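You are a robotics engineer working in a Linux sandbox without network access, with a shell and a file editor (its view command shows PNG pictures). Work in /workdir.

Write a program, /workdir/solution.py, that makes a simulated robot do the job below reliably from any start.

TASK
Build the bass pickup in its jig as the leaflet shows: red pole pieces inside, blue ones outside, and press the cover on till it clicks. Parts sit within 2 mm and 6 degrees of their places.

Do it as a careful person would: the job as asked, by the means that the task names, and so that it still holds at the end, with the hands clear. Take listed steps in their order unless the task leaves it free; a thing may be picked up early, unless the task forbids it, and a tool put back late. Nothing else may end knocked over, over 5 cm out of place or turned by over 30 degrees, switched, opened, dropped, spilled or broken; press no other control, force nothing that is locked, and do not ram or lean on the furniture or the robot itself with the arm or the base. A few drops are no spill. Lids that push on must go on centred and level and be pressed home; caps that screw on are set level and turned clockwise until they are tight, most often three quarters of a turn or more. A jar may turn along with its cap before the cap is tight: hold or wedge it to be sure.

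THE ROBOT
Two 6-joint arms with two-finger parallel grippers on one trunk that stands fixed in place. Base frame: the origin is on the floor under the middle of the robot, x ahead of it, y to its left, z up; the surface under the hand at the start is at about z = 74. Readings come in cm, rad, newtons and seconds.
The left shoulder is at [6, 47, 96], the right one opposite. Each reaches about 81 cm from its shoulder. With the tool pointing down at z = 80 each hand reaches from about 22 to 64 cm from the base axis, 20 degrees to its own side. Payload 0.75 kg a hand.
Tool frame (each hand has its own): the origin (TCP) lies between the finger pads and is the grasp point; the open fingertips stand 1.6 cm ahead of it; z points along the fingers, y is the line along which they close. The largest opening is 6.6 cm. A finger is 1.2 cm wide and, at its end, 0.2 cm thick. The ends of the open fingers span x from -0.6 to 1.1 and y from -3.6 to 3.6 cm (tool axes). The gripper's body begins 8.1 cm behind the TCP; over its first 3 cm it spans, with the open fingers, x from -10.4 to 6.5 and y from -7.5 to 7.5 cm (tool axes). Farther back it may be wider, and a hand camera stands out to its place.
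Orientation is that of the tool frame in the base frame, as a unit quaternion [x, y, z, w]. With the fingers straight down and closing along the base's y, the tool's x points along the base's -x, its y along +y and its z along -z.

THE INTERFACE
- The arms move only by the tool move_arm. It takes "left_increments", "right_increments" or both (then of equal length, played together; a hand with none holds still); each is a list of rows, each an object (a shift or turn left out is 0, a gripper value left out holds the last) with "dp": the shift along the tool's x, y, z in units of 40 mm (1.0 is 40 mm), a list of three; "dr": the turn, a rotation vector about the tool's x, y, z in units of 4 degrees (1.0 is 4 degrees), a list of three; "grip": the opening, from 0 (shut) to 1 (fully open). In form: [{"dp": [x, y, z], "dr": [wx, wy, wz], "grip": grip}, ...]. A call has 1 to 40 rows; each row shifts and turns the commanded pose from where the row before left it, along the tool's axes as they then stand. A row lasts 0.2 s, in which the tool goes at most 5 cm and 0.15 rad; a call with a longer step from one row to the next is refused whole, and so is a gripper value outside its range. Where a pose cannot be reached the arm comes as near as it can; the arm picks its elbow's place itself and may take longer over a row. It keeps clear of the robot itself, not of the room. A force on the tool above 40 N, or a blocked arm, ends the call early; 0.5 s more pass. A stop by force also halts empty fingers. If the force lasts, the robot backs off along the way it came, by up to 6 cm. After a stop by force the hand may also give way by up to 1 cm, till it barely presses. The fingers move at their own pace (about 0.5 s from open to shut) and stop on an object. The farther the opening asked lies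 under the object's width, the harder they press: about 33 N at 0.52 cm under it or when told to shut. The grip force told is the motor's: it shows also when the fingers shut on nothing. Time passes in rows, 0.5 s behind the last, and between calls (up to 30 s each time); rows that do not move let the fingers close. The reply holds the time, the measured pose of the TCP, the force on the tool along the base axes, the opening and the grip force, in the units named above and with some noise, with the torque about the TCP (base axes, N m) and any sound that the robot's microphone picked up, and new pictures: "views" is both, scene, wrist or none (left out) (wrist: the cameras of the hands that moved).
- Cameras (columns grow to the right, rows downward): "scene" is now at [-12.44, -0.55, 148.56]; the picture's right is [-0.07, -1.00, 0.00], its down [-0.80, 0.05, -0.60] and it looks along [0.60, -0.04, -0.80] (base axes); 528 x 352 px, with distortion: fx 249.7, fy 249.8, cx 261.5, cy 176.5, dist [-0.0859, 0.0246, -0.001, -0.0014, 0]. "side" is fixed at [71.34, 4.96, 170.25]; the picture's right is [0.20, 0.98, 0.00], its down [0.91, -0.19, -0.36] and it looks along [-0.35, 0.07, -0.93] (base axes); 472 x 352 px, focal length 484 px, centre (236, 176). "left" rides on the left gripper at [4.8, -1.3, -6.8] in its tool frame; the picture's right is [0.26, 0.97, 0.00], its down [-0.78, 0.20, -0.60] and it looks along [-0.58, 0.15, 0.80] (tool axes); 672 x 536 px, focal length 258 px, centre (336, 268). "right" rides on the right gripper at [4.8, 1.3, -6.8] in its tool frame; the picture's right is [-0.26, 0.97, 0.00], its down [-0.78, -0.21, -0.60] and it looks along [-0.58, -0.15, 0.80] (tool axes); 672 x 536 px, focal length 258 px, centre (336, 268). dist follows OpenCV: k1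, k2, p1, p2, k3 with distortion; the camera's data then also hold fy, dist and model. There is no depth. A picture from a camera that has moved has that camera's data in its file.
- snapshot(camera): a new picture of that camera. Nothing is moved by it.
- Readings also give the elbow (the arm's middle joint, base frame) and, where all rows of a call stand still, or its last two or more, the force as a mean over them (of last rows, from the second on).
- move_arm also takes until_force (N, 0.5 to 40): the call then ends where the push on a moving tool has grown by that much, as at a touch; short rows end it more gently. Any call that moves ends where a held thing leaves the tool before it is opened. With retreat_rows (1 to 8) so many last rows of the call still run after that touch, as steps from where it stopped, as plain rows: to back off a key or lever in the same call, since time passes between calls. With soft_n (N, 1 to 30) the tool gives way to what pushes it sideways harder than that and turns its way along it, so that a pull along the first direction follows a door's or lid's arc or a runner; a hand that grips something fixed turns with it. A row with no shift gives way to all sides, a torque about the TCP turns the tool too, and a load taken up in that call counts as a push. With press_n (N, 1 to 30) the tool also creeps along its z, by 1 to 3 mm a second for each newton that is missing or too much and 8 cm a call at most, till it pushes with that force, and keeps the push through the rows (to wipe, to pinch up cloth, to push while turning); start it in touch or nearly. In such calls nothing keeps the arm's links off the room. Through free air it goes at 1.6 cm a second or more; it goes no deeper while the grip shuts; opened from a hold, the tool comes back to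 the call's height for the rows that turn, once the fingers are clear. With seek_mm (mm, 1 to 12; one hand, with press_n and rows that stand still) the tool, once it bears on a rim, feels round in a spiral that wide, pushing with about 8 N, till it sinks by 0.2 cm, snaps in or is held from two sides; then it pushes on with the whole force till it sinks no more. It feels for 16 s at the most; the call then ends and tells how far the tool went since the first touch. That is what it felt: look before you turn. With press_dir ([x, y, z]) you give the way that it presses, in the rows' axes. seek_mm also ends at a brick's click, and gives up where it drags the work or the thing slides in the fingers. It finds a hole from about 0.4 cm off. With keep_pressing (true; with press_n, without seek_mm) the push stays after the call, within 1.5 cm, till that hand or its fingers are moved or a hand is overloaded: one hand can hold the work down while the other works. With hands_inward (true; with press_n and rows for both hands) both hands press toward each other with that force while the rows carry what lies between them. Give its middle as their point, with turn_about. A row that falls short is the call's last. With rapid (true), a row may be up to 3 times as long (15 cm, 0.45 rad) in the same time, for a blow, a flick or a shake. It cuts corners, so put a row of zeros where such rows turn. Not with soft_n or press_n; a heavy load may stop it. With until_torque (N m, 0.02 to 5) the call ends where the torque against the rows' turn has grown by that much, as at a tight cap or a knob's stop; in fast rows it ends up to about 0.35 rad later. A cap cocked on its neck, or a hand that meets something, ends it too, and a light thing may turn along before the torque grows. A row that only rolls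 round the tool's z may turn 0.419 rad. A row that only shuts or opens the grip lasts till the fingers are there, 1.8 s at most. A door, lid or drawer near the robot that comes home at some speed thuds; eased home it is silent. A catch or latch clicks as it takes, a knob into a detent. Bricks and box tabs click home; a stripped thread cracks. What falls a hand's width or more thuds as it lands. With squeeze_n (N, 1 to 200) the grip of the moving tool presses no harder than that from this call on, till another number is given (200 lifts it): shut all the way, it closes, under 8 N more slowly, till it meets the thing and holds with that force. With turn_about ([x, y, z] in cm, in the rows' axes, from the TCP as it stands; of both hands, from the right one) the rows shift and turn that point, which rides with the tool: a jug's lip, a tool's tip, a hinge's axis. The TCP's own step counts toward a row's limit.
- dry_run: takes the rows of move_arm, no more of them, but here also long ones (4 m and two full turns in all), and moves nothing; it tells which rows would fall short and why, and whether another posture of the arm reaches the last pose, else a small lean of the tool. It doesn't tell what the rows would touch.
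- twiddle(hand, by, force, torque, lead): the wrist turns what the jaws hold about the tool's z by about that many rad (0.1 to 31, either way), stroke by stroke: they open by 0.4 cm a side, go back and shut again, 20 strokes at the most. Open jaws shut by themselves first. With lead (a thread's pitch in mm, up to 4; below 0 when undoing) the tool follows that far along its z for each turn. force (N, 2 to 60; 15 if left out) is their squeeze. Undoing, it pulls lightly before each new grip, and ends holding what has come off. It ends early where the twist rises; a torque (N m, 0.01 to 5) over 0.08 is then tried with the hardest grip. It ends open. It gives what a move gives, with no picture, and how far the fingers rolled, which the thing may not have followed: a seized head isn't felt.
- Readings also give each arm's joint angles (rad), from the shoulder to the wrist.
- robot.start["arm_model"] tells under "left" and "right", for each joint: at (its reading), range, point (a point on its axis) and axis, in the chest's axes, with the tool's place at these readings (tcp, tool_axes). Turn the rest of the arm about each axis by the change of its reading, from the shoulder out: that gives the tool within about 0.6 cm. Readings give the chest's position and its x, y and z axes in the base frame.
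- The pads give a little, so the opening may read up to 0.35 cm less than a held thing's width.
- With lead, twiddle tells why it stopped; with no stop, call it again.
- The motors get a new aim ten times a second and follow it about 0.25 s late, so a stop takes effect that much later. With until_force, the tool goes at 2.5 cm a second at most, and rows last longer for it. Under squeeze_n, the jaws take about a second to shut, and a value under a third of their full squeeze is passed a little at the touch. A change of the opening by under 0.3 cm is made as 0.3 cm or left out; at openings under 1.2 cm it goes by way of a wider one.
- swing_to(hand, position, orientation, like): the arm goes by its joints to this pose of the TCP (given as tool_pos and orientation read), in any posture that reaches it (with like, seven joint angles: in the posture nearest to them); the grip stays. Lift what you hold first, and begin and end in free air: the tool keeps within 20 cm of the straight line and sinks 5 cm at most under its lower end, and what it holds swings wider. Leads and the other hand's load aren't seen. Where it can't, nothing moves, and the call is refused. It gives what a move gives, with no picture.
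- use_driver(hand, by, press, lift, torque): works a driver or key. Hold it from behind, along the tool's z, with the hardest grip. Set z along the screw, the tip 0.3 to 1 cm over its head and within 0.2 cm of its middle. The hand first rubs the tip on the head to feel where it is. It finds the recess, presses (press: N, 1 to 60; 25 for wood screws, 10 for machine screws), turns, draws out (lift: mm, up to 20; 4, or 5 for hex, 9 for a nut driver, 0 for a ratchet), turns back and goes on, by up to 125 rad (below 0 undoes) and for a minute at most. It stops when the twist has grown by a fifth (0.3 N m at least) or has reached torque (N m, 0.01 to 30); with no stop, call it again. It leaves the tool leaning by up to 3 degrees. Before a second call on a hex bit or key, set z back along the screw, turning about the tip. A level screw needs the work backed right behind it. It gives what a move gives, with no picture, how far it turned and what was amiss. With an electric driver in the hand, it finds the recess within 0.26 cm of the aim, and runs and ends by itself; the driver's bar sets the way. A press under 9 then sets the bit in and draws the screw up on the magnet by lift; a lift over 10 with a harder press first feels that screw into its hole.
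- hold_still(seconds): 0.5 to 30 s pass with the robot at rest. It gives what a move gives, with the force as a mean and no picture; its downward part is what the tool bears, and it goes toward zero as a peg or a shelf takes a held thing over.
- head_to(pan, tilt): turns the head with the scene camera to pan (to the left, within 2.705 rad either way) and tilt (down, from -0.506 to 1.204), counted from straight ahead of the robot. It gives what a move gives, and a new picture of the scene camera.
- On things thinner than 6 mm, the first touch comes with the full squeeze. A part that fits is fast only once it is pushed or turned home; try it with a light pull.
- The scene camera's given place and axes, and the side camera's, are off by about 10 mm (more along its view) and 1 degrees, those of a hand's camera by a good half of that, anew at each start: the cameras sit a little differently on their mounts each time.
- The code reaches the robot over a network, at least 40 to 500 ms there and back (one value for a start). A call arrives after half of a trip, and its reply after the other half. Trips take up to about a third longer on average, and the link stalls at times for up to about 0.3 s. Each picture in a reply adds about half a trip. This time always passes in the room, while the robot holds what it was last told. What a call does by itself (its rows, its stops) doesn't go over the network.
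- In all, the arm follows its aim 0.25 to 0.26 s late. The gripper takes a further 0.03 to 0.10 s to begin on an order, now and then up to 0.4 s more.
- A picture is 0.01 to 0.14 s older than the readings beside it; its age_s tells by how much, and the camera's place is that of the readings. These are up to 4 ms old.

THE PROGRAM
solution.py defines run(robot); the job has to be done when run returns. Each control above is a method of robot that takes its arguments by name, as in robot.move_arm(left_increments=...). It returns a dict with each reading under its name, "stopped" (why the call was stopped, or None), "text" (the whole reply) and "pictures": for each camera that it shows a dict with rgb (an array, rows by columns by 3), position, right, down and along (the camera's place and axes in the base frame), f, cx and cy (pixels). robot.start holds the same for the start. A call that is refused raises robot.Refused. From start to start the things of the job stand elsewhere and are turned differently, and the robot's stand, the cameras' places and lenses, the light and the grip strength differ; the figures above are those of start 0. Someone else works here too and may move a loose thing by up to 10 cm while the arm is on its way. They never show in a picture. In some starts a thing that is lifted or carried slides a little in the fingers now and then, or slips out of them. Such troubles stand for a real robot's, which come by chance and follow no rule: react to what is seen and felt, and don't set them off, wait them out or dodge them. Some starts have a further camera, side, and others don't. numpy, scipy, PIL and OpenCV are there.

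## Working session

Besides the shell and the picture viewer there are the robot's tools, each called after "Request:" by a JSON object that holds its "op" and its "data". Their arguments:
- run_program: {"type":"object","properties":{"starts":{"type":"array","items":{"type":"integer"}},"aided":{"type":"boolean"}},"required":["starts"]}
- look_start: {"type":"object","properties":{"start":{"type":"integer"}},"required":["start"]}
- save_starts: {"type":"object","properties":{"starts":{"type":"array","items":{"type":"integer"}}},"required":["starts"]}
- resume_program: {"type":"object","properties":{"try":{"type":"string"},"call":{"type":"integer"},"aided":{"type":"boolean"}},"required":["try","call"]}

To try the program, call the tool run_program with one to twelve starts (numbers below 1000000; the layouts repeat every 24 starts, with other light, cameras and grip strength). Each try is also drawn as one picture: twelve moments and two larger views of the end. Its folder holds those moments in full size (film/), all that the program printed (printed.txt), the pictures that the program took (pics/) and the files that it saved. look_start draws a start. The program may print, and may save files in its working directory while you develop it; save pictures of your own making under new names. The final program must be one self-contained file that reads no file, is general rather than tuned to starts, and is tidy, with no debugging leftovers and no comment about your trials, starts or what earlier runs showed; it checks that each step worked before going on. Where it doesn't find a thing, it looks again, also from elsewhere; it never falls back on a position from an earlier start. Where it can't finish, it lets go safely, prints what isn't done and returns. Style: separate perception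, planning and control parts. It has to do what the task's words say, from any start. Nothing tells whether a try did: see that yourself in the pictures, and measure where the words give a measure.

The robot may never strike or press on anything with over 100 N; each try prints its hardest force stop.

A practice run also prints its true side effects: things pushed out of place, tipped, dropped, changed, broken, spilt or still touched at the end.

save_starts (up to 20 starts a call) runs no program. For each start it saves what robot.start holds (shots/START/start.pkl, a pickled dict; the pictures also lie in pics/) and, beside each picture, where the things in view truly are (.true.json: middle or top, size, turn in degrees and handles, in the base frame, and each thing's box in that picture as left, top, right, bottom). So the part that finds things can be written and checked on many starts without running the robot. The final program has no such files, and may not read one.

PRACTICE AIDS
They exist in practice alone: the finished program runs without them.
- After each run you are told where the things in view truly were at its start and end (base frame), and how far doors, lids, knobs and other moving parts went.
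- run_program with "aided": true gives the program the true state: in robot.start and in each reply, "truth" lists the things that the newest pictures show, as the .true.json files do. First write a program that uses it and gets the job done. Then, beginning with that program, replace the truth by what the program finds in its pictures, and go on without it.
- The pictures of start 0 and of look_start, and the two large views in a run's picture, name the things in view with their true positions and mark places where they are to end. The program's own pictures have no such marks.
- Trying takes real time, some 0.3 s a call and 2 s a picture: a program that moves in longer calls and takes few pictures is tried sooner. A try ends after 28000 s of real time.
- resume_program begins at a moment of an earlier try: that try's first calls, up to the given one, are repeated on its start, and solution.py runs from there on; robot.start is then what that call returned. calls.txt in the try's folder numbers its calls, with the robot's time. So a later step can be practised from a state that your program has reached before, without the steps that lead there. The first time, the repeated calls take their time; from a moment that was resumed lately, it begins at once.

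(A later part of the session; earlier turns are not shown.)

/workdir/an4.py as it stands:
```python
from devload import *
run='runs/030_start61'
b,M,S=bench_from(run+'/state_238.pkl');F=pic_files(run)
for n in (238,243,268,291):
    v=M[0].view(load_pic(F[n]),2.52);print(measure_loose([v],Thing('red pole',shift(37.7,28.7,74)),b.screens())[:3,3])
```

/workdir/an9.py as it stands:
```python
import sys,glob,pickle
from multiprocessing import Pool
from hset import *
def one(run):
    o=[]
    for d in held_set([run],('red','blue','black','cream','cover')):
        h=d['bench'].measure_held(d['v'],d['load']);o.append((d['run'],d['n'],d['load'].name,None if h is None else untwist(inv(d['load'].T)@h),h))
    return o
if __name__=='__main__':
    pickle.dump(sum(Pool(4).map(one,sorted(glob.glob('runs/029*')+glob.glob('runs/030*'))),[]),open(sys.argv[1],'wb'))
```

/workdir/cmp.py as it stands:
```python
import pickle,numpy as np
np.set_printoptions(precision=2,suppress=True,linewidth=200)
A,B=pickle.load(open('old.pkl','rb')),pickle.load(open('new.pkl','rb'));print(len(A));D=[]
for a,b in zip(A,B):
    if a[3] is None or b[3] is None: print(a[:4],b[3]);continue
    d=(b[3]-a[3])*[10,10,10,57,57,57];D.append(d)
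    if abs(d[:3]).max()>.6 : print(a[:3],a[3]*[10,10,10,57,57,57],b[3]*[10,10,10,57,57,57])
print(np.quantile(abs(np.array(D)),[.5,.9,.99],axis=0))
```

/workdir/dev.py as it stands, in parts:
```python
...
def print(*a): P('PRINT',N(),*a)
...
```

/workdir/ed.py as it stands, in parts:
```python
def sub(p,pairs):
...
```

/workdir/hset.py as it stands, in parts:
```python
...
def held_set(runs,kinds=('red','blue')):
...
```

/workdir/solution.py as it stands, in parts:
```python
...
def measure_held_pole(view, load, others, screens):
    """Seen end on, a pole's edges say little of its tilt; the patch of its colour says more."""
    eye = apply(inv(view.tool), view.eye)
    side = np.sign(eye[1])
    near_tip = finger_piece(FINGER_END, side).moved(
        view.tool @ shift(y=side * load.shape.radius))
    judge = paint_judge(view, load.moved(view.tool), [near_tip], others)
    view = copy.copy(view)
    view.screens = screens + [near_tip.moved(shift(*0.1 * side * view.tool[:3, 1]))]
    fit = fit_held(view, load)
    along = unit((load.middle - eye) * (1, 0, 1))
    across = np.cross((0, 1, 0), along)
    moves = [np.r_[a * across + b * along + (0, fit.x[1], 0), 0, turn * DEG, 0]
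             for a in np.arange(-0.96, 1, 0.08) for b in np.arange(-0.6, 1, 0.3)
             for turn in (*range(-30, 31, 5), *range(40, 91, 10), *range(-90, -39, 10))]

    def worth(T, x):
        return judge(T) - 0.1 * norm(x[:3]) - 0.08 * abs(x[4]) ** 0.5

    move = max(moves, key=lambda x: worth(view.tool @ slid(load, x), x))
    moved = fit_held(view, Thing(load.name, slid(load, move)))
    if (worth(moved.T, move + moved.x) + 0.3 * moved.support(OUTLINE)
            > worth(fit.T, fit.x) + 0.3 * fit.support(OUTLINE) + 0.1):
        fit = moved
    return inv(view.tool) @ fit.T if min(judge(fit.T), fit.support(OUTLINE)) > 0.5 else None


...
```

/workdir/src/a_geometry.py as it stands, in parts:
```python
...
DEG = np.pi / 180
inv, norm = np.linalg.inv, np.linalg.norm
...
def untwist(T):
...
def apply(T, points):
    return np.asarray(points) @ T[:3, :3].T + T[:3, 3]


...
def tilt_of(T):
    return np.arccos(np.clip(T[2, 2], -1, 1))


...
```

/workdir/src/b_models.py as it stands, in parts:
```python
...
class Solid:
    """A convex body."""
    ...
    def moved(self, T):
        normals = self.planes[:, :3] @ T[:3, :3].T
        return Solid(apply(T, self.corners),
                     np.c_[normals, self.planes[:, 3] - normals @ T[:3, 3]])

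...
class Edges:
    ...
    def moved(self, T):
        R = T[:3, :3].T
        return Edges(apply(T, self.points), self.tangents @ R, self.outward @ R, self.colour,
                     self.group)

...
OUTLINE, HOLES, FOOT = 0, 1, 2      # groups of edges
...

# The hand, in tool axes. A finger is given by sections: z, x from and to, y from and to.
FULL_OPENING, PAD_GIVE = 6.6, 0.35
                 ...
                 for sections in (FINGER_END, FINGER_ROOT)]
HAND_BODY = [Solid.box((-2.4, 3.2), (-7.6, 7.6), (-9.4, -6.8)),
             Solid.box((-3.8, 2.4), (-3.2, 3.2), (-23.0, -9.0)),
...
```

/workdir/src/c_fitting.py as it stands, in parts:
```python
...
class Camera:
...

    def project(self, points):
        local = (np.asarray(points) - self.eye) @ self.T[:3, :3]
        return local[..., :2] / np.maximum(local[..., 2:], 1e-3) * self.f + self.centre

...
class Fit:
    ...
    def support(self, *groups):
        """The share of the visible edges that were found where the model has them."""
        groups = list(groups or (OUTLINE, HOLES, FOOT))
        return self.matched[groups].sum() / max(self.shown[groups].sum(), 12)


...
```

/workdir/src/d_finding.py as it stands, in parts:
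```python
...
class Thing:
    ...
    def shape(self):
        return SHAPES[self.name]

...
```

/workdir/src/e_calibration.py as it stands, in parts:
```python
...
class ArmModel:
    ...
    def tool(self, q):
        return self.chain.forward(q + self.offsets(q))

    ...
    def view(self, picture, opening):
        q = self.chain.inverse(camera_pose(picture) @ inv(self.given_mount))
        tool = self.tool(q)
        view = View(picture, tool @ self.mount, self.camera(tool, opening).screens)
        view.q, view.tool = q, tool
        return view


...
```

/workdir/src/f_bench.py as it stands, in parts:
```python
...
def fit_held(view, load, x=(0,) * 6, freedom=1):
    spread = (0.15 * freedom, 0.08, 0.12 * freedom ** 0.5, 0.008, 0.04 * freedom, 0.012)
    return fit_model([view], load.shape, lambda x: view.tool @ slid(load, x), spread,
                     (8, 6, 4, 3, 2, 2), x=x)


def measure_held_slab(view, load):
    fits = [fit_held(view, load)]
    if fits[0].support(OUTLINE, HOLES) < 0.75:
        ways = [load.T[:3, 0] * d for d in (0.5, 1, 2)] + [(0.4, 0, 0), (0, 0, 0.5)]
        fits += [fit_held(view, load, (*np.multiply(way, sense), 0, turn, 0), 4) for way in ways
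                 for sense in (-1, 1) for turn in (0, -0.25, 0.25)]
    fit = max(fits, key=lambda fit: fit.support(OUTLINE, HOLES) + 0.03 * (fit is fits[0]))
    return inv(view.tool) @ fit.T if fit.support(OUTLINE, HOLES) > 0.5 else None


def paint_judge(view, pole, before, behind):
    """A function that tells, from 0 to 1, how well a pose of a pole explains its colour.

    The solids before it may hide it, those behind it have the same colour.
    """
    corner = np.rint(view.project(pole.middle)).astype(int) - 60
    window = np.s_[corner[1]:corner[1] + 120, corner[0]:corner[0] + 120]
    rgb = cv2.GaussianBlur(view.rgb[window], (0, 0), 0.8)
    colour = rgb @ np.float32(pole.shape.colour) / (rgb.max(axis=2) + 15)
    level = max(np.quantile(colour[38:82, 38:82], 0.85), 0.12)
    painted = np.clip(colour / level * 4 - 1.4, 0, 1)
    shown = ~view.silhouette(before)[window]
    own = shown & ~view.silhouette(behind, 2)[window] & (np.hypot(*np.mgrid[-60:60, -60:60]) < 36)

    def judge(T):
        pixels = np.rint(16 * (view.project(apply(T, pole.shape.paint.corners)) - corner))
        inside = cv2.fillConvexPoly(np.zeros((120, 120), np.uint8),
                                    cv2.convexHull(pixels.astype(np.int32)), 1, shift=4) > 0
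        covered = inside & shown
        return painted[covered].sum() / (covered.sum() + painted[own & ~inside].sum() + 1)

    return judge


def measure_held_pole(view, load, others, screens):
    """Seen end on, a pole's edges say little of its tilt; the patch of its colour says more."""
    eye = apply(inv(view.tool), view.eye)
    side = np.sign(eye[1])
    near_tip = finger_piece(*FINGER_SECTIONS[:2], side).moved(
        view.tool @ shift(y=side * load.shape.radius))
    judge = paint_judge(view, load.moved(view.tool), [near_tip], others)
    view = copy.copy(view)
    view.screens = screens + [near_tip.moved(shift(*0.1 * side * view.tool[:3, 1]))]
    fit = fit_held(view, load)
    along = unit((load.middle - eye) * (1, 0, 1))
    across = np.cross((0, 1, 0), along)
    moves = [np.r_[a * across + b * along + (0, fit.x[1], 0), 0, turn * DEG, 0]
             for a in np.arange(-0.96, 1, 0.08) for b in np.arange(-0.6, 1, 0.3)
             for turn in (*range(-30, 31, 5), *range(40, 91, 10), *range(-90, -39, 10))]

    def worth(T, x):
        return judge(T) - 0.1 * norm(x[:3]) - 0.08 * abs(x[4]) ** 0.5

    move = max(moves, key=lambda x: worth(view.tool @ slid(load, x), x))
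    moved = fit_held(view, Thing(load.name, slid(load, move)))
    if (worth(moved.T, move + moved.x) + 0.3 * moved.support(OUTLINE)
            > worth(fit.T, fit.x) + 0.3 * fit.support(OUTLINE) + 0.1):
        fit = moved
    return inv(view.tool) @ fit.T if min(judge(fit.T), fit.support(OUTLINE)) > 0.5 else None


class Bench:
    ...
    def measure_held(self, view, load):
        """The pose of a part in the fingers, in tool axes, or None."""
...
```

View /workdir/pics/a.png

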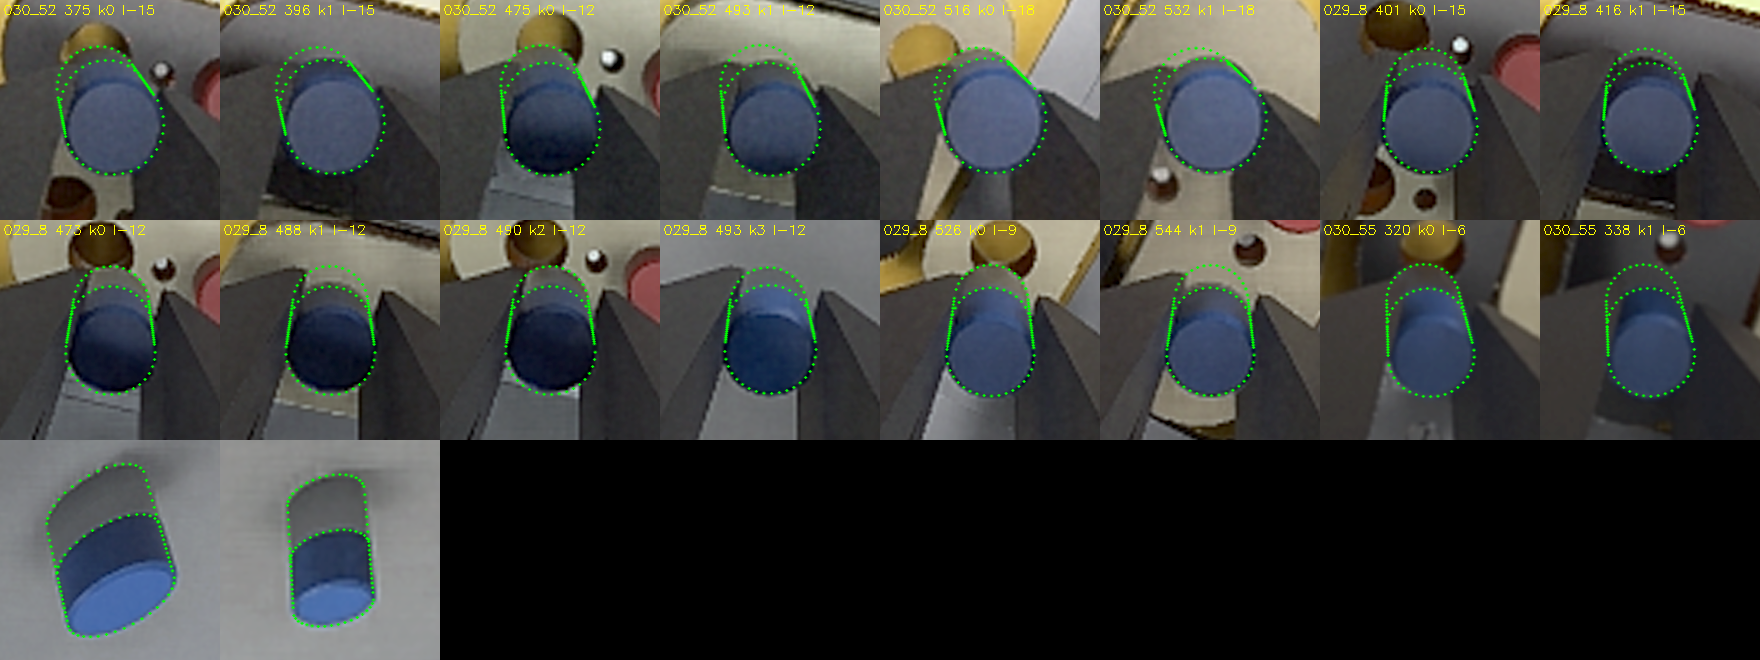

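```bash
cd /workdir; cat > e1.py <<'E'
from ed import sub
sub('b_models.py',[(('# The hand, in tool axes.','HAND_BODY = '),'''# The hand, in tool axes. A finger is given by sections (z, least x, greatest x, outer y).
FULL_OPENING, PAD_GIVE = 6.6, 0.35
TIP, TIP_HALF_WIDTH = np.array([0.35, 0.0, 1.65]), 0.53      # the middle of the fingers' ends
FINGER_END = ((1.65, -0.18, 0.88, 0.2), (-1.8, -1.9, 1.5, 1.9))
FINGER_ROOT = (FINGER_END[1], (-3.3, -2.8, 2.4, 2.55), (-4.3, -2.8, 2.75, 2.7),
               (-6.9, -2.4, 2.4, 2.7))


def finger_piece(sections, side, splay):
    """A piece of a finger whose inner face slopes away from the tip by splay."""
    return Solid([(x, side * y, z) for z, x0, x1, outer in sections
                  for x in (x0, x1) for y in (splay * (TIP[2] - z), outer)])


FINGER_PIECES = [(side, finger_piece(sections, side, 0.1)) for side in (1, -1)
                 for sections in (FINGER_END, FINGER_ROOT)]
''')])
sub('f_bench.py',[('finger_piece(FINGER_END, side)','finger_piece(FINGER_END, side, 0)'),
(('''    def judge(T):''','    return judge'),'''    def patch(points):
        pixels = np.rint(16 * (view.project(points) - corner)).astype(np.int32)
        return cv2.fillConvexPoly(np.zeros((120, 120), np.uint8), cv2.convexHull(pixels), 1,
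                                  shift=4) > 0

    def judge(T):
        corners = apply(T, pole.shape.paint.corners)
        inside, cap = patch(corners), patch(corners[len(corners) // 2:])
        bare = (1 - painted) * np.where(cap, 1, WALL)
        hit = painted[inside & shown].sum()
        return hit / (hit + bare[inside & shown].sum() + painted[own & ~inside].sum() + 1)

''')])
E
python3 e1.py; cat > an12.py <<'E'
import sys,glob,pickle,devload
from multiprocessing import Pool
from hset import *
def one(run):
    o=[]
    for d in held_set([run],('red','blue')):
        r=[]
        for w in (1,.6,.35):
            devload.WALL=w
            h=d['bench'].measure_held(d['v'],d['load']);r.append(None if h is None else (tilt_of(d['v'].tool@h)/DEG,untwist(inv(d['load'].T)@h)))
        o.append((d['run'],d['n'],d['load'].name,d['lean'],d['k'],d['tilt'],r))
    return o
if __name__=='__main__':
    O=sum(Pool(4).map(one,sorted(glob.glob('runs/025*')+glob.glob('runs/029*')+glob.glob('runs/030*'))),[]);pickle.dump(O,open('wall.pkl','wb'))
    for j in range(3):
        e=np.array([abs(o[6][j][0]-o[5]) for o in O if o[6][j] and o[5] is not None]);print(j,len(O),len(e),np.quantile(e,[.5,.9,.97,.99,1]),(e>6).sum())
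    for o in O:
        if any(r is None or o[5] is not None and abs(r[0]-o[5])>6 for r in o[6]) or (o[5] or 0)>6: print(o[:6],[r and round(r[0]) for r in o[6]])
E
export OMP_NUM_THREADS=1 OPENBLAS_NUM_THREADS=1; python3 an12.py
```

```text
0 360 359 [  0.63   2.26   4.98  10.82  67.37] 8
1 360 359 [  0.63   2.24   4.88   9.58  67.37] 7
2 360 359 [  0.63   2.24   4.88   8.31  67.37] 6
('025_2', 515, 'blue pole', -42, 1, 23) [20, 21, 21]
('025_6', 366, 'red pole', -33, 1, 30) [29, 29, 28]
('025_6', 405, 'red pole', -33, 2, 56) [19, 19, 61]
('025_6', 433, 'red pole', -33, 3, 75) [82, 82, 82]
('025_6', 465, 'red pole', -33, 4, 76) [81, 81, 81]
('025_6', 490, 'red pole', -33, 5, 74) [7, 7, 7]
('025_6', 492, 'red pole', -33, 6, 75) [78, 78, 78]
('025_6', 528, 'red pole', -48, 2, 22) [24, 24, 24]
('025_6', 562, 'red pole', -42, 0, 18) [17, 17, 17]
('025_6', 564, 'red pole', -42, 1, 34) [33, 33, 33]
('025_6', 566, 'red pole', -42, 2, 25) [26, 26, 26]
('029_18', 375, 'red pole', -33, 1, 10) [1, 1, 1]
('029_18', 406, 'red pole', -33, 2, 10) [0, 0, 0]
('029_26', 283, 'red pole', -6, 1, 1) [None, None, None]
('029_30', 247, 'red pole', -12, 1, 9) [7, 7, 7]
('029_30', 343, 'red pole', -6, 1, 8) [6, 6, 6]
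('029_30', 389, 'red pole', -33, 1, 9) [1, 1, 1]
('030_49', 375, 'red pole', -9, 1, 8) [3, 3, 3]
('030_52', 493, 'blue pole', -12, 1, 0) [19, 1, 1]
('030_61', 228, 'red pole', -24, 1, 7) [2, 2, 2]
('030_64', 231, 'red pole', -42, 1, 8) [3, 3, 3]
('030_64', 339, 'red pole', -27, 1, 13) [1, 1, 1]
('030_69', 219, 'red pole', -30, 1, 7) [2, 2, 2]
('030_69', 312, 'red pole', -24, 1, 8) [5, 5, 5]
```

```bash
cd /workdir; sed -i 's/np.where(cap, 1, WALL)/np.where(cap, 1, 0.35)/' src/f_bench.py; cat > an13.py <<'E'
import sys,glob,pickle,devload
from multiprocessing import Pool
from hset import *
def one(run):
    o=[]
    for d in held_set([run],('black','cream','cover')):
        r=[];v=d['v'];load=d['load']
        for pads in (0,1):
            w=copy.copy(v)
            if pads: w.screens=v.screens+[finger_piece(FINGER_END,s,0).moved(v.tool@shift(y=s*load.shape.width/2)) for s in(1,-1)]
            f=fit_held(w,load);r.append(f)
            fits=[f]+[fit_held(w,load,np.r_[load.T[:3,0]*a,0,0,0]) for a in(-.3,.3)]
            r.append(max(fits,key=lambda f:f.support(OUTLINE,HOLES)))
        o.append((d['run'],d['n'],load.name,d['lean'],d['k'],d['tilt'],[(tilt_of(f.T)/DEG,f.support(OUTLINE,HOLES),f.x) for f in r]))
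    return o
if __name__=='__main__':
    O=sum(Pool(4).map(one,sorted(glob.glob('runs/029*')+glob.glob('runs/030*'))),[])
    for j in range(4):
        e=np.array([abs(o[6][j][0]-o[5]) for o in O if o[5] is not None]);print(j,len(O),len(e),e.mean(),np.quantile(e,[.5,.9,.97,.99,1]),np.mean([o[6][j][1] for o in O]))
    for o in O:
        if np.ptp([r[2][:3] for r in o[6]],axis=0).max()>.06 or o[6][0][1]<.75: print(o[:6],[('%.1f %.2f'%r[:2],r[2][[0,2]]*10) for r in o[6]])
E
export OMP_NUM_THREADS=1 OPENBLAS_NUM_THREADS=1; python3 an13.py
```

```text
0 132 132 0.5408906000077994 [ 0.43  0.85  1.52  3.38  5.25] 0.8327761617868317
1 132 132 0.48168903731559976 [ 0.43  0.83  1.30  1.46  2.99] 0.8406957055096503
2 132 132 0.5538395022304234 [ 0.43  0.97  1.72  4.54  5.32] 0.849290199156303
3 132 132 0.48919273558749315 [ 0.43  0.90  1.23  1.72  2.97] 0.8607814549332024
('029_39', 151, 'black coil', -45, 0, 1) [('1.5 0.84', array([-0.67,  1.96])), ('1.5 0.84', array([-0.68,  1.96])), ('0.3 0.85', array([ 0.37, -0.40])), ('0.3 0.86', array([ 0.32, -0.30]))]
('029_39', 163, 'black coil', -45, 1, 1) [('0.7 0.83', array([-0.42,  1.57])), ('0.7 0.83', array([-0.42,  1.57])), ('1.0 0.89', array([ 0.31, -0.21])), ('0.9 0.89', array([ 0.28, -0.12]))]
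('029_44', 82, 'black coil', -6, 0, 1) [('0.4 0.72', array([ 2.39, -0.90])), ('0.4 0.72', array([ 2.39, -0.90])), ('0.3 0.82', array([ 2.37, -0.95])), ('0.3 0.82', array([ 2.37, -0.95]))]
('029_44', 168, 'cream coil', -12, 0, 1) [('3.9 0.65', array([ 1.18,  0.94])), ('0.9 0.88', array([ 4.74, -0.08])), ('4.0 0.59', array([ 1.17,  0.92])), ('0.9 0.93', array([ 4.75, -0.13]))]
('029_44', 229, 'cream coil', -45, 1, 1) [('0.7 0.81', array([-0.99,  1.06])), ('0.7 0.81', array([-0.99,  1.06])), ('1.3 0.83', array([-0.49, -0.04])), ('1.3 0.83', array([-0.49, -0.04]))]
('029_44', 256, 'cream coil', -45, 2, 1) [('1.2 0.82', array([-1.04,  1.25])), ('1.2 0.82', array([-1.04,  1.25])), ('1.3 0.87', array([-0.99,  1.20])), ('1.7 0.88', array([-0.69,  0.62]))]
('029_5', 69, 'black coil', -36, 0, 1) [('0.4 0.75', array([ 0.63,  0.46])), ('0.4 0.75', array([ 0.63,  0.46])), ('0.4 0.80', array([ 0.65,  0.43])), ('0.4 0.80', array([ 0.65,  0.43]))]
('029_8', 76, 'black coil', -6, 0, 0) [('0.9 0.75', array([ 1.65,  0.39])), ('0.3 0.77', array([ 1.60,  0.16])), ('0.9 0.75', array([ 1.66,  0.38])), ('0.9 0.75', array([ 1.66,  0.38]))]
('029_8', 153, 'cream coil', -45, 0, 1) [('0.7 0.88', array([ 0.28, -0.36])), ('1.4 0.89', array([-0.30,  0.60])), ('0.6 0.94', array([ 0.33, -0.43])), ('0.6 0.94', array([ 0.33, -0.42]))]
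('030_49', 698, 'cover', -9, 0, 1) [('6.2 0.48', array([ 0.46,  2.56])), ('0.4 0.81', array([ 0.07,  6.00])), ('6.3 0.45', array([ 0.47,  2.58])), ('0.4 0.81', array([ 0.08,  5.95]))]
('030_49', 722, 'cover', -9, 1, 1) [('1.3 0.41', array([-0.04,  0.32])), ('4.0 0.51', array([ 1.63,  2.24])), ('1.4 0.39', array([-0.05,  0.40])), ('4.0 0.49', array([ 1.63,  2.26]))]
('030_55', 95, 'cream coil', -39, 0, 0) [('3.6 0.77', array([ 1.10,  2.40])), ('0.8 0.90', array([ 3.38,  1.62])), ('5.2 0.60', array([ 0.13,  2.92])), ('0.8 0.95', array([ 3.40,  1.58]))]
('030_67', 534, 'cover', -30, 1, 0) [('0.6 0.76', array([ 0.00,  0.67])), ('0.6 0.76', array([ 0.00,  0.67])), ('0.1 0.75', array([ 0.25, -0.09])), ('0.2 0.81', array([ 0.27, -0.05]))]
('030_69', 93, 'black coil', -45, 0, 2) [('2.3 0.80', array([ 0.54,  2.22])), ('2.3 0.80', array([ 0.54,  2.22])), ('1.2 0.79', array([ 1.22,  1.01])), ('1.2 0.79', array([ 1.22,  1.01]))]
```

```bash
cd /workdir; cat > e1.py <<'E'
from ed import sub
sub('f_bench.py',[(('def measure_held_slab','def paint_judge'),'''def holding_finger(view, load, side):
    """The end of a finger that lies against the part in the hand."""
    return finger_piece(FINGER_END, side, 0).moved(view.tool @ shift(y=side * load.shape.width / 2))


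def measure_held_slab(view, load):
    view = view.screened_by(view.screens + [holding_finger(view, load, side) for side in (1, -1)])
    fits = [fit_held(view, load, (*load.T[:3, 0] * d, 0, 0, 0)) for d in (0, -0.3, 0.3)]
    if max(fit.support(OUTLINE, HOLES) for fit in fits) < 0.78:
        ways = [load.T[:3, 0] * d for d in (0.5, 1, 2)] + [(0.4, 0, 0), (0, 0, 0.5)]
        fits += [fit_held(view, load, (*np.multiply(way, sense), 0, turn, 0), 4) for way in ways
                 for sense in (-1, 1) for turn in (0, -0.25, 0.25)]
    fit = max(fits, key=lambda fit: fit.support(OUTLINE, HOLES) + 0.03 * (fit is fits[0]))
    return inv(view.tool) @ fit.T if fit.support(OUTLINE, HOLES) > 0.5 else None


'''),
(('    near_tip = finger_piece','    fit = fit_held(view, load)\n    along'),'''    near_tip = holding_finger(view, load, side)
    judge = paint_judge(view, load.moved(view.tool), [near_tip], others)
    view = view.screened_by(screens + [near_tip.moved(shift(*0.1 * side * view.tool[:3, 1]))])
'''),
('''    The solids before it may hide it, those behind it have the same colour.
''','''    The solids before it may hide it, those behind it have the same colour. Its glossy wall
    may mirror its surroundings, so colour that is lacking there counts less than on its cap.
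''')])
sub('c_fitting.py',[('''    def project(self, points):''','''    def screened_by(self, screens):
        other = copy.copy(self)
        other.screens = screens
        return other

    def project(self, points):''')])
E
python3 e1.py; export OMP_NUM_THREADS=1 OPENBLAS_NUM_THREADS=1; python3 an9.py new.pkl; python3 cmp.py; python3 an4.py; ./bd.sh;  TO=280 ./mall.sh "" 1 7 2>&1 | tail
```

```text
424
('029_18', 131, 'black coil') [-0.75 -0.96  0.7   0.27 -1.14  0.31] [-0.94 -0.78  0.05  0.32  0.57  0.73]
('029_26', 283, 'red pole', None) None
('029_44', 229, 'cream coil') [-0.01  0.48 -1.47 -0.05 -0.14 -0.28] [ 0.59  0.21 -0.51 -0.35 -0.83 -0.59]
('029_44', 647, 'blue pole') [ 0.6   0.67  0.72  0.16 -2.4   0.06] [ 0.5   0.46  1.43  0.09 -2.16  0.03]
('029_8', 76, 'black coil') [-1.53  0.4  -0.63  0.25 -1.72  0.5 ] [-1.7   0.69  0.46 -0.25  0.64 -0.33]
('030_61', 77, 'black coil') [ 0.97 -0.35 -1.38  0.02 -0.06  0.05] [ 1.34 -0.57 -0.7  -0.18 -0.39 -0.03]
('030_67', 215, 'red pole') [ 0.65  0.6   0.61 -0.08 -2.6  -0.05] [ 0.82  0.79  1.51 -0.05 -2.77 -0.04]
('030_67', 534, 'cover') [-0.5   0.29 -0.43  0.35  0.72 -0.37] [-0.22  0.39  0.18  0.17  0.05 -0.14]
[[0.01 0.01 0.03 0.01 0.04 0.  ]
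 [0.06 0.05 0.13 0.09 0.22 0.08]
 [0.26 0.2  0.67 0.43 0.69 0.39]]
[ 37.71  28.71  74.01]
[ 37.70  28.71  74.00]
[ 37.68  28.75  74.00]
[ 37.73  28.70  74.03]
1 seated 11 click True t 815 cpu 48 hits []
7 seated 11 click True t 750 cpu 48 hits []
```

```bash
cd /workdir; cp -r src src_031
```

```text
(no output)
```

Request:
{"op": "run_program", "data": {"starts": [61,49,87,89,92,94,95,75,82,72], "aided": true}}

```text
start 61: the program ran to its end; ended at 917 s after 519 calls; force stops 0; side effects: none; picture: runs/031_start61/film.png
truly, at the start (base frame, cm): cream coil middle [32.8, -15.7, 74.6], turned -41.0 degrees; black coil middle [41.3, 8.9, 74.6], turned -169.0 degrees; tall red pole piece middle [37.6, 28.7, 75.0], turned 58.0 degrees; tall red pole piece middle [42.7, -1.8, 75.0], turned -86.0 degrees; tall red pole piece middle [38.4, 1.0, 75.0], turned 112.0 degrees; tall red pole piece middle [57.1, 17.9, 75.0], turned 86.0 degrees; short blue pole piece middle [52.9, 33.5, 74.9], turned -56.0 degrees; short blue pole piece middle [61.6, 25.7, 74.9], turned -19.0 degrees; short blue pole piece middle [55.5, -15.7, 74.9], turned -12.0 degrees; short blue pole piece middle [38.1, -7.2, 74.9], turned -169.0 degrees; pickup cover middle [46.9, -17.7, 74.9], turned 133.0 degrees; pickup baseplate middle [52.0, 0.0, 76.0], turned -90.0 degrees
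truly, at the end (base frame, cm): cream coil middle [50.9, 0.0, 76.3], turned -90.0 degrees; black coil middle [53.1, 0.0, 76.3], turned 90.0 degrees; tall red pole piece middle [50.9, 1.0, 76.7], turned 165.0 degrees; tall red pole piece middle [53.1, 1.0, 76.7], turned 0.0 degrees; tall red pole piece middle [53.1, -0.9, 76.7], turned -158.0 degrees; tall red pole piece middle [50.9, -0.9, 76.7], turned -4.0 degrees; short blue pole piece middle [50.9, 2.9, 76.6], turned 102.0 degrees; short blue pole piece middle [50.9, -2.8, 76.6], turned 56.0 degrees; short blue pole piece middle [53.1, -2.8, 76.6], turned 33.0 degrees; short blue pole piece middle [53.1, 2.9, 76.6], turned -93.0 degrees; pickup cover middle [52.0, 0.0, 76.6], turned -90.0 degrees; red scrap tray middle [46.0, -61.8, 75.4], turned -90.0 degrees; thumb nut middle [45.7, -77.2, 88.2], turned -90.0 degrees

start 49: the program ran to its end; ended at 1014 s after 599 calls; force stops 0; side effects: none; picture: runs/031_start49/film.png
truly, at the start (base frame, cm): cream coil middle [57.0, -5.4, 74.6], turned -166.0 degrees; black coil middle [42.7, 5.3, 74.6], turned -32.0 degrees; tall red pole piece middle [46.0, 26.8, 75.0], turned 119.0 degrees; tall red pole piece middle [59.0, 13.8, 75.0], turned 132.0 degrees; tall red pole piece middle [62.4, 14.9, 75.0], turned 92.0 degrees; tall red pole piece middle [42.4, 15.2, 75.0], turned 145.0 degrees; short blue pole piece middle [29.3, 10.3, 74.9], turned -142.0 degrees; short blue pole piece middle [42.6, 42.7, 74.9], turned -43.0 degrees; short blue pole piece middle [36.0, 16.2, 74.9], turned -151.0 degrees; short blue pole piece middle [59.6, 27.6, 74.9], turned -18.0 degrees; pickup cover middle [52.4, -18.7, 74.9], turned -110.0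 degrees; pickup baseplate middle [52.0, 10.0, 76.0], turned -90.0 degrees
truly, at the end (base frame, cm): cream coil middle [51.0, 9.9, 76.3], turned -90.0 degrees; black coil middle [53.2, 9.9, 76.3], turned -90.0 degrees; tall red pole piece middle [53.2, 10.9, 76.7], turned 46.0 degrees; tall red pole piece middle [53.2, 9.0, 76.7], turned 101.0 degrees; tall red pole piece middle [51.0, 10.9, 76.7], turned -11.0 degrees; tall red pole piece middle [51.0, 9.0, 76.7], turned -124.0 degrees; short blue pole piece middle [50.9, 12.8, 76.6], turned -100.0 degrees; short blue pole piece middle [53.2, 12.8, 76.6], turned 57.0 degrees; short blue pole piece middle [53.2, 7.1, 76.6], turned -42.0 degrees; short blue pole piece middle [50.9, 7.1, 76.6], turned -1.0 degrees; pickup cover middle [52.0, 10.0, 76.6], turned -90.0 degrees; red scrap tray middle [46.0, -51.8, 75.4], turned -90.0 degrees; thumb nut middle [45.7, -67.2, 88.2], turned -90.0 degrees; silver-topped valve middle [45.7, -72.6, 81.1], turned -90.0 degrees; valve cage middle [45.7, -75.0, 82.6], turned -90.0 degrees; silver-topped valve middle [45.7, -77.4, 81.1], turned -90.0 degrees

start 87: the program ran to its end; ended at 1316 s after 884 calls; force stops 0; side effects: none; picture: runs/031_start87/film.png
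truly, at the start (base frame, cm): cream coil middle [45.6, -8.5, 74.6], turned -57.0 degrees; black coil middle [66.8, 18.8, 74.6], turned -88.0 degrees; tall red pole piece middle [41.8, 34.7, 75.0], turned -65.0 degrees; tall red pole piece middle [63.8, 25.6, 75.0], turned -79.0 degrees; tall red pole piece middle [32.8, 18.2, 75.0], turned 38.0 degrees; tall red pole piece middle [41.7, 3.2, 75.0], turned 75.0 degrees; short blue pole piece middle [40.4, 14.4, 74.9], turned 41.0 degrees; short blue pole piece middle [64.3, 3.2, 74.9], turned -102.0 degrees; short blue pole piece middle [53.2, -9.6, 74.9], turned 161.0 degrees; short blue pole piece middle [63.7, 32.4, 74.9], turned -148.0 degrees; pickup cover middle [61.9, -30.5, 74.9], turned 173.0 degrees; pickup baseplate middle [57.0, 5.0, 76.0], turned -90.0 degrees
truly, at the end (base frame, cm): cream coil middle [55.9, 5.0, 76.3], turned -90.0 degrees; black coil middle [58.1, 5.0, 76.3], turned -90.0 degrees; tall red pole piece middle [58.1, 4.0, 76.7], turned 124.0 degrees; tall red pole piece middle [55.9, 4.0, 76.7], turned -11.0 degrees; tall red pole piece middle [55.9, 5.9, 76.7], turned 155.0 degrees; tall red pole piece middle [58.1, 5.9, 76.7], turned 132.0 degrees; short blue pole piece middle [58.1, 7.8, 76.6], turned 157.0 degrees; short blue pole piece middle [55.9, 2.1, 76.6], turned -77.0 degrees; short blue pole piece middle [58.1, 2.1, 76.6], turned -139.0 degrees; short blue pole piece middle [55.8, 7.8, 76.6], turned -147.0 degrees; pickup cover middle [56.9, 5.0, 76.6], turned -90.0 degrees; red scrap tray middle [51.0, -56.8, 75.4], turned -90.0 degrees; thumb nut middle [50.7, -72.2, 88.2], turned -90.0 degrees

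start 89: the program ran to its end; ended at 869 s after 580 calls; force stops 0; side effects: none; picture: runs/031_start89/film.png
truly, at the start (base frame, cm): cream coil middle [59.4, 18.1, 74.6], turned 86.0 degrees; black coil middle [57.2, -33.8, 74.6], turned -98.0 degrees; tall red pole piece middle [40.7, 10.7, 75.0], turned -80.0 degrees; tall red pole piece middle [36.7, -0.6, 75.0], turned -47.0 degrees; tall red pole piece middle [52.1, 25.6, 75.8], turned -153.0 degrees; tall red pole piece middle [51.9, -12.8, 75.0], turned -160.0 degrees; short blue pole piece middle [42.2, 21.3, 74.9], turned 127.0 degrees; short blue pole piece middle [60.3, 7.7, 74.9], turned -60.0 degrees; short blue pole piece middle [44.2, -5.6, 74.9], turned -178.0 degrees; short blue pole piece middle [47.8, 27.0, 74.5], turned 175.0 degrees; pickup cover middle [45.4, -21.4, 74.9], turned -145.0 degrees; pickup baseplate middle [52.0, 0.0, 76.0], turned -90.0 degrees
truly, at the end (base frame, cm): cream coil middle [50.9, 0.0, 76.3], turned 90.0 degrees; black coil middle [53.1, 0.0, 76.3], turned -90.0 degrees; tall red pole piece middle [53.1, 0.9, 76.7], turned 56.0 degrees; tall red pole piece middle [53.1, -1.0, 76.7], turned 61.0 degrees; tall red pole piece middle [50.8, 0.9, 76.7], turned -88.0 degrees; tall red pole piece middle [50.8, -1.0, 76.7], turned -55.0 degrees; short blue pole piece middle [50.9, 2.8, 76.6], turned -58.0 degrees; short blue pole piece middle [50.9, -2.9, 76.6], turned 47.0 degrees; pickup cover middle [52.0, 0.0, 76.6], turned 90.0 degrees; red scrap tray middle [46.0, -61.8, 75.4], turned -90.0 degrees; thumb nut middle [45.7, -77.2, 88.2], turned -90.0 degrees

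start 92: the program ran to its end; ended at 1002 s after 666 calls; force stops 0; side effects: none; picture: runs/031_start92/film.png
truly, at the start (base frame, cm): cream coil middle [55.7, -15.4, 74.6], turned 10.0 degrees; black coil middle [38.0, -0.3, 74.6], turned 7.0 degrees; tall red pole piece middle [43.1, 5.5, 75.0], turned -90.0 degrees; tall red pole piece middle [45.3, 0.3, 75.0], turned -21.0 degrees; tall red pole piece middle [48.7, -9.1, 75.0], turned -104.0 degrees; tall red pole piece middle [67.0, 26.5, 75.0], turned -58.0 degrees; short blue pole piece middle [34.6, 5.0, 74.9], turned -87.0 degrees; short blue pole piece middle [47.7, 24.9, 74.9], turned -81.0 degrees; short blue pole piece middle [51.6, -10.1, 74.9], turned 82.0 degrees; pickup cover middle [52.5, -26.2, 74.9], turned 52.0 degrees; pickup baseplate middle [57.0, 0.0, 76.0], turned -90.0 degrees
truly, at the end (base frame, cm): cream coil middle [55.8, 0.0, 76.3], turned -90.0 degrees; black coil middle [58.1, 0.0, 76.3], turned -90.0 degrees; tall red pole piece middle [58.1, 0.9, 76.7], turned -11.0 degrees; tall red pole piece middle [58.1, -1.0, 76.7], turned 40.0 degrees; tall red pole piece middle [55.8, -1.0, 76.7], turned -13.0 degrees; tall red pole piece middle [55.8, 0.9, 76.7], turned -56.0 degrees; short blue pole piece middle [58.0, 2.8, 76.6], turned 87.0 degrees; short blue pole piece middle [55.8, 2.8, 76.6], turned 65.0 degrees; short blue pole piece middle [55.8, -2.8, 76.6], turned 40.0 degrees; short blue pole piece middle [58.1, -2.9, 76.6], turned 171.0 degrees; pickup cover middle [56.9, 0.0, 76.6], turned -91.0 degrees; red scrap tray middle [51.0, -61.8, 75.4], turned -90.0 degrees; thumb nut middle [50.7, -77.2, 88.2], turned -90.0 degrees

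start 94: the program ran to its end; ended at 1237 s after 733 calls; force stops 0; side effects: none; picture: runs/031_start94/film.png
truly, at the start (base frame, cm): cream coil middle [51.1, -22.1, 74.6], turned -60.0 degrees; black coil middle [32.4, 4.8, 74.6], turned -100.0 degrees; tall red pole piece middle [46.4, 14.7, 75.0], turned 19.0 degrees; tall red pole piece middle [63.1, 22.0, 75.0], turned 15.0 degrees; tall red pole piece middle [28.7, 13.8, 75.0], turned 6.0 degrees; tall red pole piece middle [40.0, -5.3, 75.0], turned 37.0 degrees; short blue pole piece middle [55.6, -14.9, 74.9], turned 122.0 degrees; short blue pole piece middle [57.9, 18.4, 74.9], turned 98.0 degrees; short blue pole piece middle [39.1, 0.5, 74.9], turned -20.0 degrees; pickup cover middle [62.9, -19.6, 74.9], turned 85.0 degrees; pickup baseplate middle [52.0, 0.0, 76.0], turned -90.0 degrees
truly, at the end (base frame, cm): cream coil middle [50.8, -0.1, 76.3], turned 90.0 degrees; black coil middle [53.1, -0.1, 76.3], turned -90.0 degrees; tall red pole piece middle [50.8, -1.0, 76.7], turned 18.0 degrees; tall red pole piece middle [50.8, 0.9, 76.7], turned 2.0 degrees; tall red pole piece middle [53.1, -1.0, 76.7], turned -24.0 degrees; tall red pole piece middle [53.1, 0.9, 76.7], turned 123.0 degrees; short blue pole piece middle [53.1, -2.9, 76.6], turned 169.0 degrees; short blue pole piece middle [50.8, -2.9, 76.6], turned 104.0 degrees; short blue pole piece middle [50.8, 2.8, 76.6], turned -162.0 degrees; short blue pole piece middle [53.1, 2.8, 76.6], turned 102.0 degrees; pickup cover middle [51.9, -0.1, 76.6], turned 90.0 degrees; red scrap tray middle [46.0, -61.8, 75.4], turned -90.0 degrees; thumb nut middle [45.7, -77.2, 88.2], turned -90.0 degrees

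start 95: the program ran to its end; ended at 968 s after 578 calls; force stops 0; side effects: none; picture: runs/031_start95/film.png
truly, at the start (base frame, cm): cream coil middle [39.9, 4.5, 74.6], turned 174.0 degrees; black coil middle [37.0, -13.4, 74.6], turned -113.0 degrees; tall red pole piece middle [38.1, 11.8, 75.0], turned 147.0 degrees; tall red pole piece middle [52.8, -13.5, 75.0], turned 94.0 degrees; tall red pole piece middle [41.0, 12.5, 75.0], turned -97.0 degrees; tall red pole piece middle [51.1, -18.4, 75.0], turned -171.0 degrees; short blue pole piece middle [56.5, -14.8, 74.9], turned -176.0 degrees; short blue pole piece middle [61.9, 7.0, 74.9], turned 32.0 degrees; short blue pole piece middle [59.0, 13.0, 74.9], turned -121.0 degrees; pickup cover middle [41.2, -25.9, 74.9], turned -126.0 degrees; pickup baseplate middle [52.0, 0.0, 76.0], turned -90.0 degrees
truly, at the end (base frame, cm): cream coil middle [50.9, 0.0, 76.3], turned 90.0 degrees; black coil middle [53.2, 0.0, 76.3], turned 90.0 degrees; tall red pole piece middle [50.9, 1.0, 76.7], turned -105.0 degrees; tall red pole piece middle [53.2, -0.9, 76.7], turned -163.0 degrees; tall red pole piece middle [53.2, 1.0, 76.7], turned 50.0 degrees; tall red pole piece middle [50.9, -0.9, 76.7], turned -22.0 degrees; short blue pole piece middle [53.2, -2.8, 76.6], turned -166.0 degrees; short blue pole piece middle [50.9, -2.8, 76.6], turned -147.0 degrees; short blue pole piece middle [51.0, 2.9, 76.6], turned 49.0 degrees; short blue pole piece middle [53.2, 2.9, 76.6], turned -60.0 degrees; pickup cover middle [52.0, 0.0, 76.6], turned 90.0 degrees; red scrap tray middle [46.0, -61.8, 75.4], turned -90.0 degrees; thumb nut middle [45.7, -77.2, 88.2], turned -90.0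 degrees

start 75: the program ran to its end; ended at 1037 s after 568 calls; force stops 0; side effects: none; picture: runs/031_start75/film.png
truly, at the start (base frame, cm): cream coil middle [44.7, -16.5, 74.6], turned -69.0 degrees; black coil middle [61.7, -23.7, 74.6], turned 93.0 degrees; tall red pole piece middle [36.4, 21.7, 75.0], turned -14.0 degrees; tall red pole piece middle [58.3, 6.0, 75.0], turned 82.0 degrees; tall red pole piece middle [44.3, 5.3, 75.0], turned -106.0 degrees; tall red pole piece middle [37.0, -7.7, 75.0], turned 54.0 degrees; short blue pole piece middle [44.1, 21.8, 74.9], turned 113.0 degrees; short blue pole piece middle [42.9, 17.9, 74.9], turned 32.0 degrees; short blue pole piece middle [60.0, 16.0, 74.9], turned -95.0 degrees; short blue pole piece middle [49.2, 29.8, 74.9], turned -15.0 degrees; pickup cover middle [40.0, -31.0, 74.9], turned -114.0 degrees; pickup baseplate middle [52.0, 0.0, 76.0], turned -90.0 degrees
truly, at the end (base frame, cm): cream coil middle [50.9, 0.0, 76.3], turned 90.0 degrees; black coil middle [53.1, 0.0, 76.3], turned 89.0 degrees; tall red pole piece middle [50.9, 1.0, 76.7], turned 91.0 degrees; tall red pole piece middle [50.9, -0.9, 76.7], turned -8.0 degrees; tall red pole piece middle [53.1, 1.0, 76.7], turned 0.0 degrees; tall red pole piece middle [53.1, -1.0, 76.7], turned -169.0 degrees; short blue pole piece middle [50.9, 2.9, 76.6], turned -75.0 degrees; short blue pole piece middle [50.9, -2.8, 76.6], turned 106.0 degrees; short blue pole piece middle [53.1, 2.9, 76.6], turned -51.0 degrees; short blue pole piece middle [53.1, -2.8, 76.6], turned 123.0 degrees; pickup cover middle [52.0, 0.0, 76.6], turned 90.0 degrees; red scrap tray middle [46.0, -61.8, 75.4],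 turned -90.0 degrees; thumb nut middle [45.7, -77.2, 88.2], turned -90.0 degrees

start 82: the program ran to its end; ended at 1153 s after 679 calls; force stops 0; side effects: none; picture: runs/031_start82/film.png
truly, at the start (base frame, cm): cream coil middle [62.1, -20.6, 74.6], turned 100.0 degrees; black coil middle [37.7, -15.3, 74.6], turned -86.0 degrees; tall red pole piece middle [44.9, 21.6, 75.0], turned 174.0 degrees; tall red pole piece middle [41.5, -12.1, 75.0], turned 155.0 degrees; tall red pole piece middle [44.7, 10.8, 75.0], turned -115.0 degrees; tall red pole piece middle [45.5, -7.4, 75.0], turned -162.0 degrees; short blue pole piece middle [36.1, 5.3, 74.9], turned -13.0 degrees; short blue pole piece middle [57.7, 7.8, 74.9], turned 104.0 degrees; short blue pole piece middle [40.3, 14.6, 74.9], turned 156.0 degrees; short blue pole piece middle [44.4, 30.8, 74.9], turned 50.0 degrees; pickup cover middle [33.6, -27.3, 74.9], turned -27.0 degrees; pickup baseplate middle [52.0, 0.0, 76.0], turned -90.0 degrees
truly, at the end (base frame, cm): cream coil middle [50.9, 0.0, 76.3], turned 90.0 degrees; black coil middle [53.1, 0.0, 76.3], turned -90.0 degrees; tall red pole piece middle [53.1, 0.9, 76.7], turned -23.0 degrees; tall red pole piece middle [53.1, -1.0, 76.7], turned -55.0 degrees; tall red pole piece middle [50.9, 0.9, 76.7], turned -37.0 degrees; tall red pole piece middle [50.9, -1.0, 76.7], turned -44.0 degrees; short blue pole piece middle [53.1, -2.9, 76.6], turned 5.0 degrees; short blue pole piece middle [50.9, -2.9, 76.6], turned -169.0 degrees; short blue pole piece middle [50.8, 2.8, 76.6], turned -44.0 degrees; short blue pole piece middle [53.1, 2.8, 76.6], turned -147.0 degrees; pickup cover middle [52.0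, 0.0, 76.6], turned -90.0 degrees; red scrap tray middle [46.0, -61.8, 75.4], turned -90.0 degrees; thumb nut middle [45.7, -77.2, 88.2], turned -90.0 degrees

start 72: the program ran to its end; ended at 1084 s after 786 calls; force stops 0; side effects: none; picture: runs/031_start72/film.png
truly, at the start (base frame, cm): cream coil middle [40.3, -12.1, 74.6], turned 0.0 degrees; black coil middle [44.7, -20.4, 74.6], turned -53.0 degrees; tall red pole piece middle [41.1, 5.2, 75.0], turned 100.0 degrees; tall red pole piece middle [38.1, 12.2, 75.0], turned -32.0 degrees; tall red pole piece middle [47.2, -1.2, 75.0], turned 26.0 degrees; tall red pole piece middle [41.4, -0.5, 75.0], turned -176.0 degrees; short blue pole piece middle [44.1, 4.0, 74.9], turned 104.0 degrees; short blue pole piece middle [49.9, 45.8, 74.9], turned -130.0 degrees; short blue pole piece middle [59.4, 14.1, 74.9], turned -76.0 degrees; short blue pole piece middle [41.1, 17.0, 74.9], turned 55.0 degrees; pickup cover middle [54.5, -17.5, 74.9], turned -110.0 degrees; pickup baseplate middle [52.0, 10.0, 76.0], turned -90.0 degrees
truly, at the end (base frame, cm): cream coil middle [50.9, 9.9, 76.3], turned 89.0 degrees; black coil middle [53.2, 9.9, 76.3], turned -90.0 degrees; tall red pole piece middle [53.2, 9.0, 76.7], turned 124.0 degrees; tall red pole piece middle [50.9, 10.9, 76.7], turned 56.0 degrees; tall red pole piece middle [50.9, 9.0, 76.7], turned 27.0 degrees; tall red pole piece middle [53.2, 10.9, 76.7], turned -79.0 degrees; short blue pole piece middle [53.2, 12.8, 76.6], turned 123.0 degrees; short blue pole piece middle [50.9, 12.8, 76.6], turned -65.0 degrees; short blue pole piece middle [50.9, 7.1, 76.6], turned -88.0 degrees; short blue pole piece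 middle [53.2, 7.1, 76.6], turned 166.0 degrees; pickup cover middle [52.0, 9.9, 76.6], turned -91.0 degrees; red scrap tray middle [46.0, -51.8, 75.4], turned -90.0 degrees; thumb nut middle [45.7, -67.2, 88.2], turned -90.0 degrees; silver-topped valve middle [45.7, -72.6, 81.1], turned -90.0 degrees; valve cage middle [45.7, -75.0, 82.6], turned -90.0 degrees; silver-topped valve middle [45.7, -77.4, 81.1], turned -90.0 degrees
```

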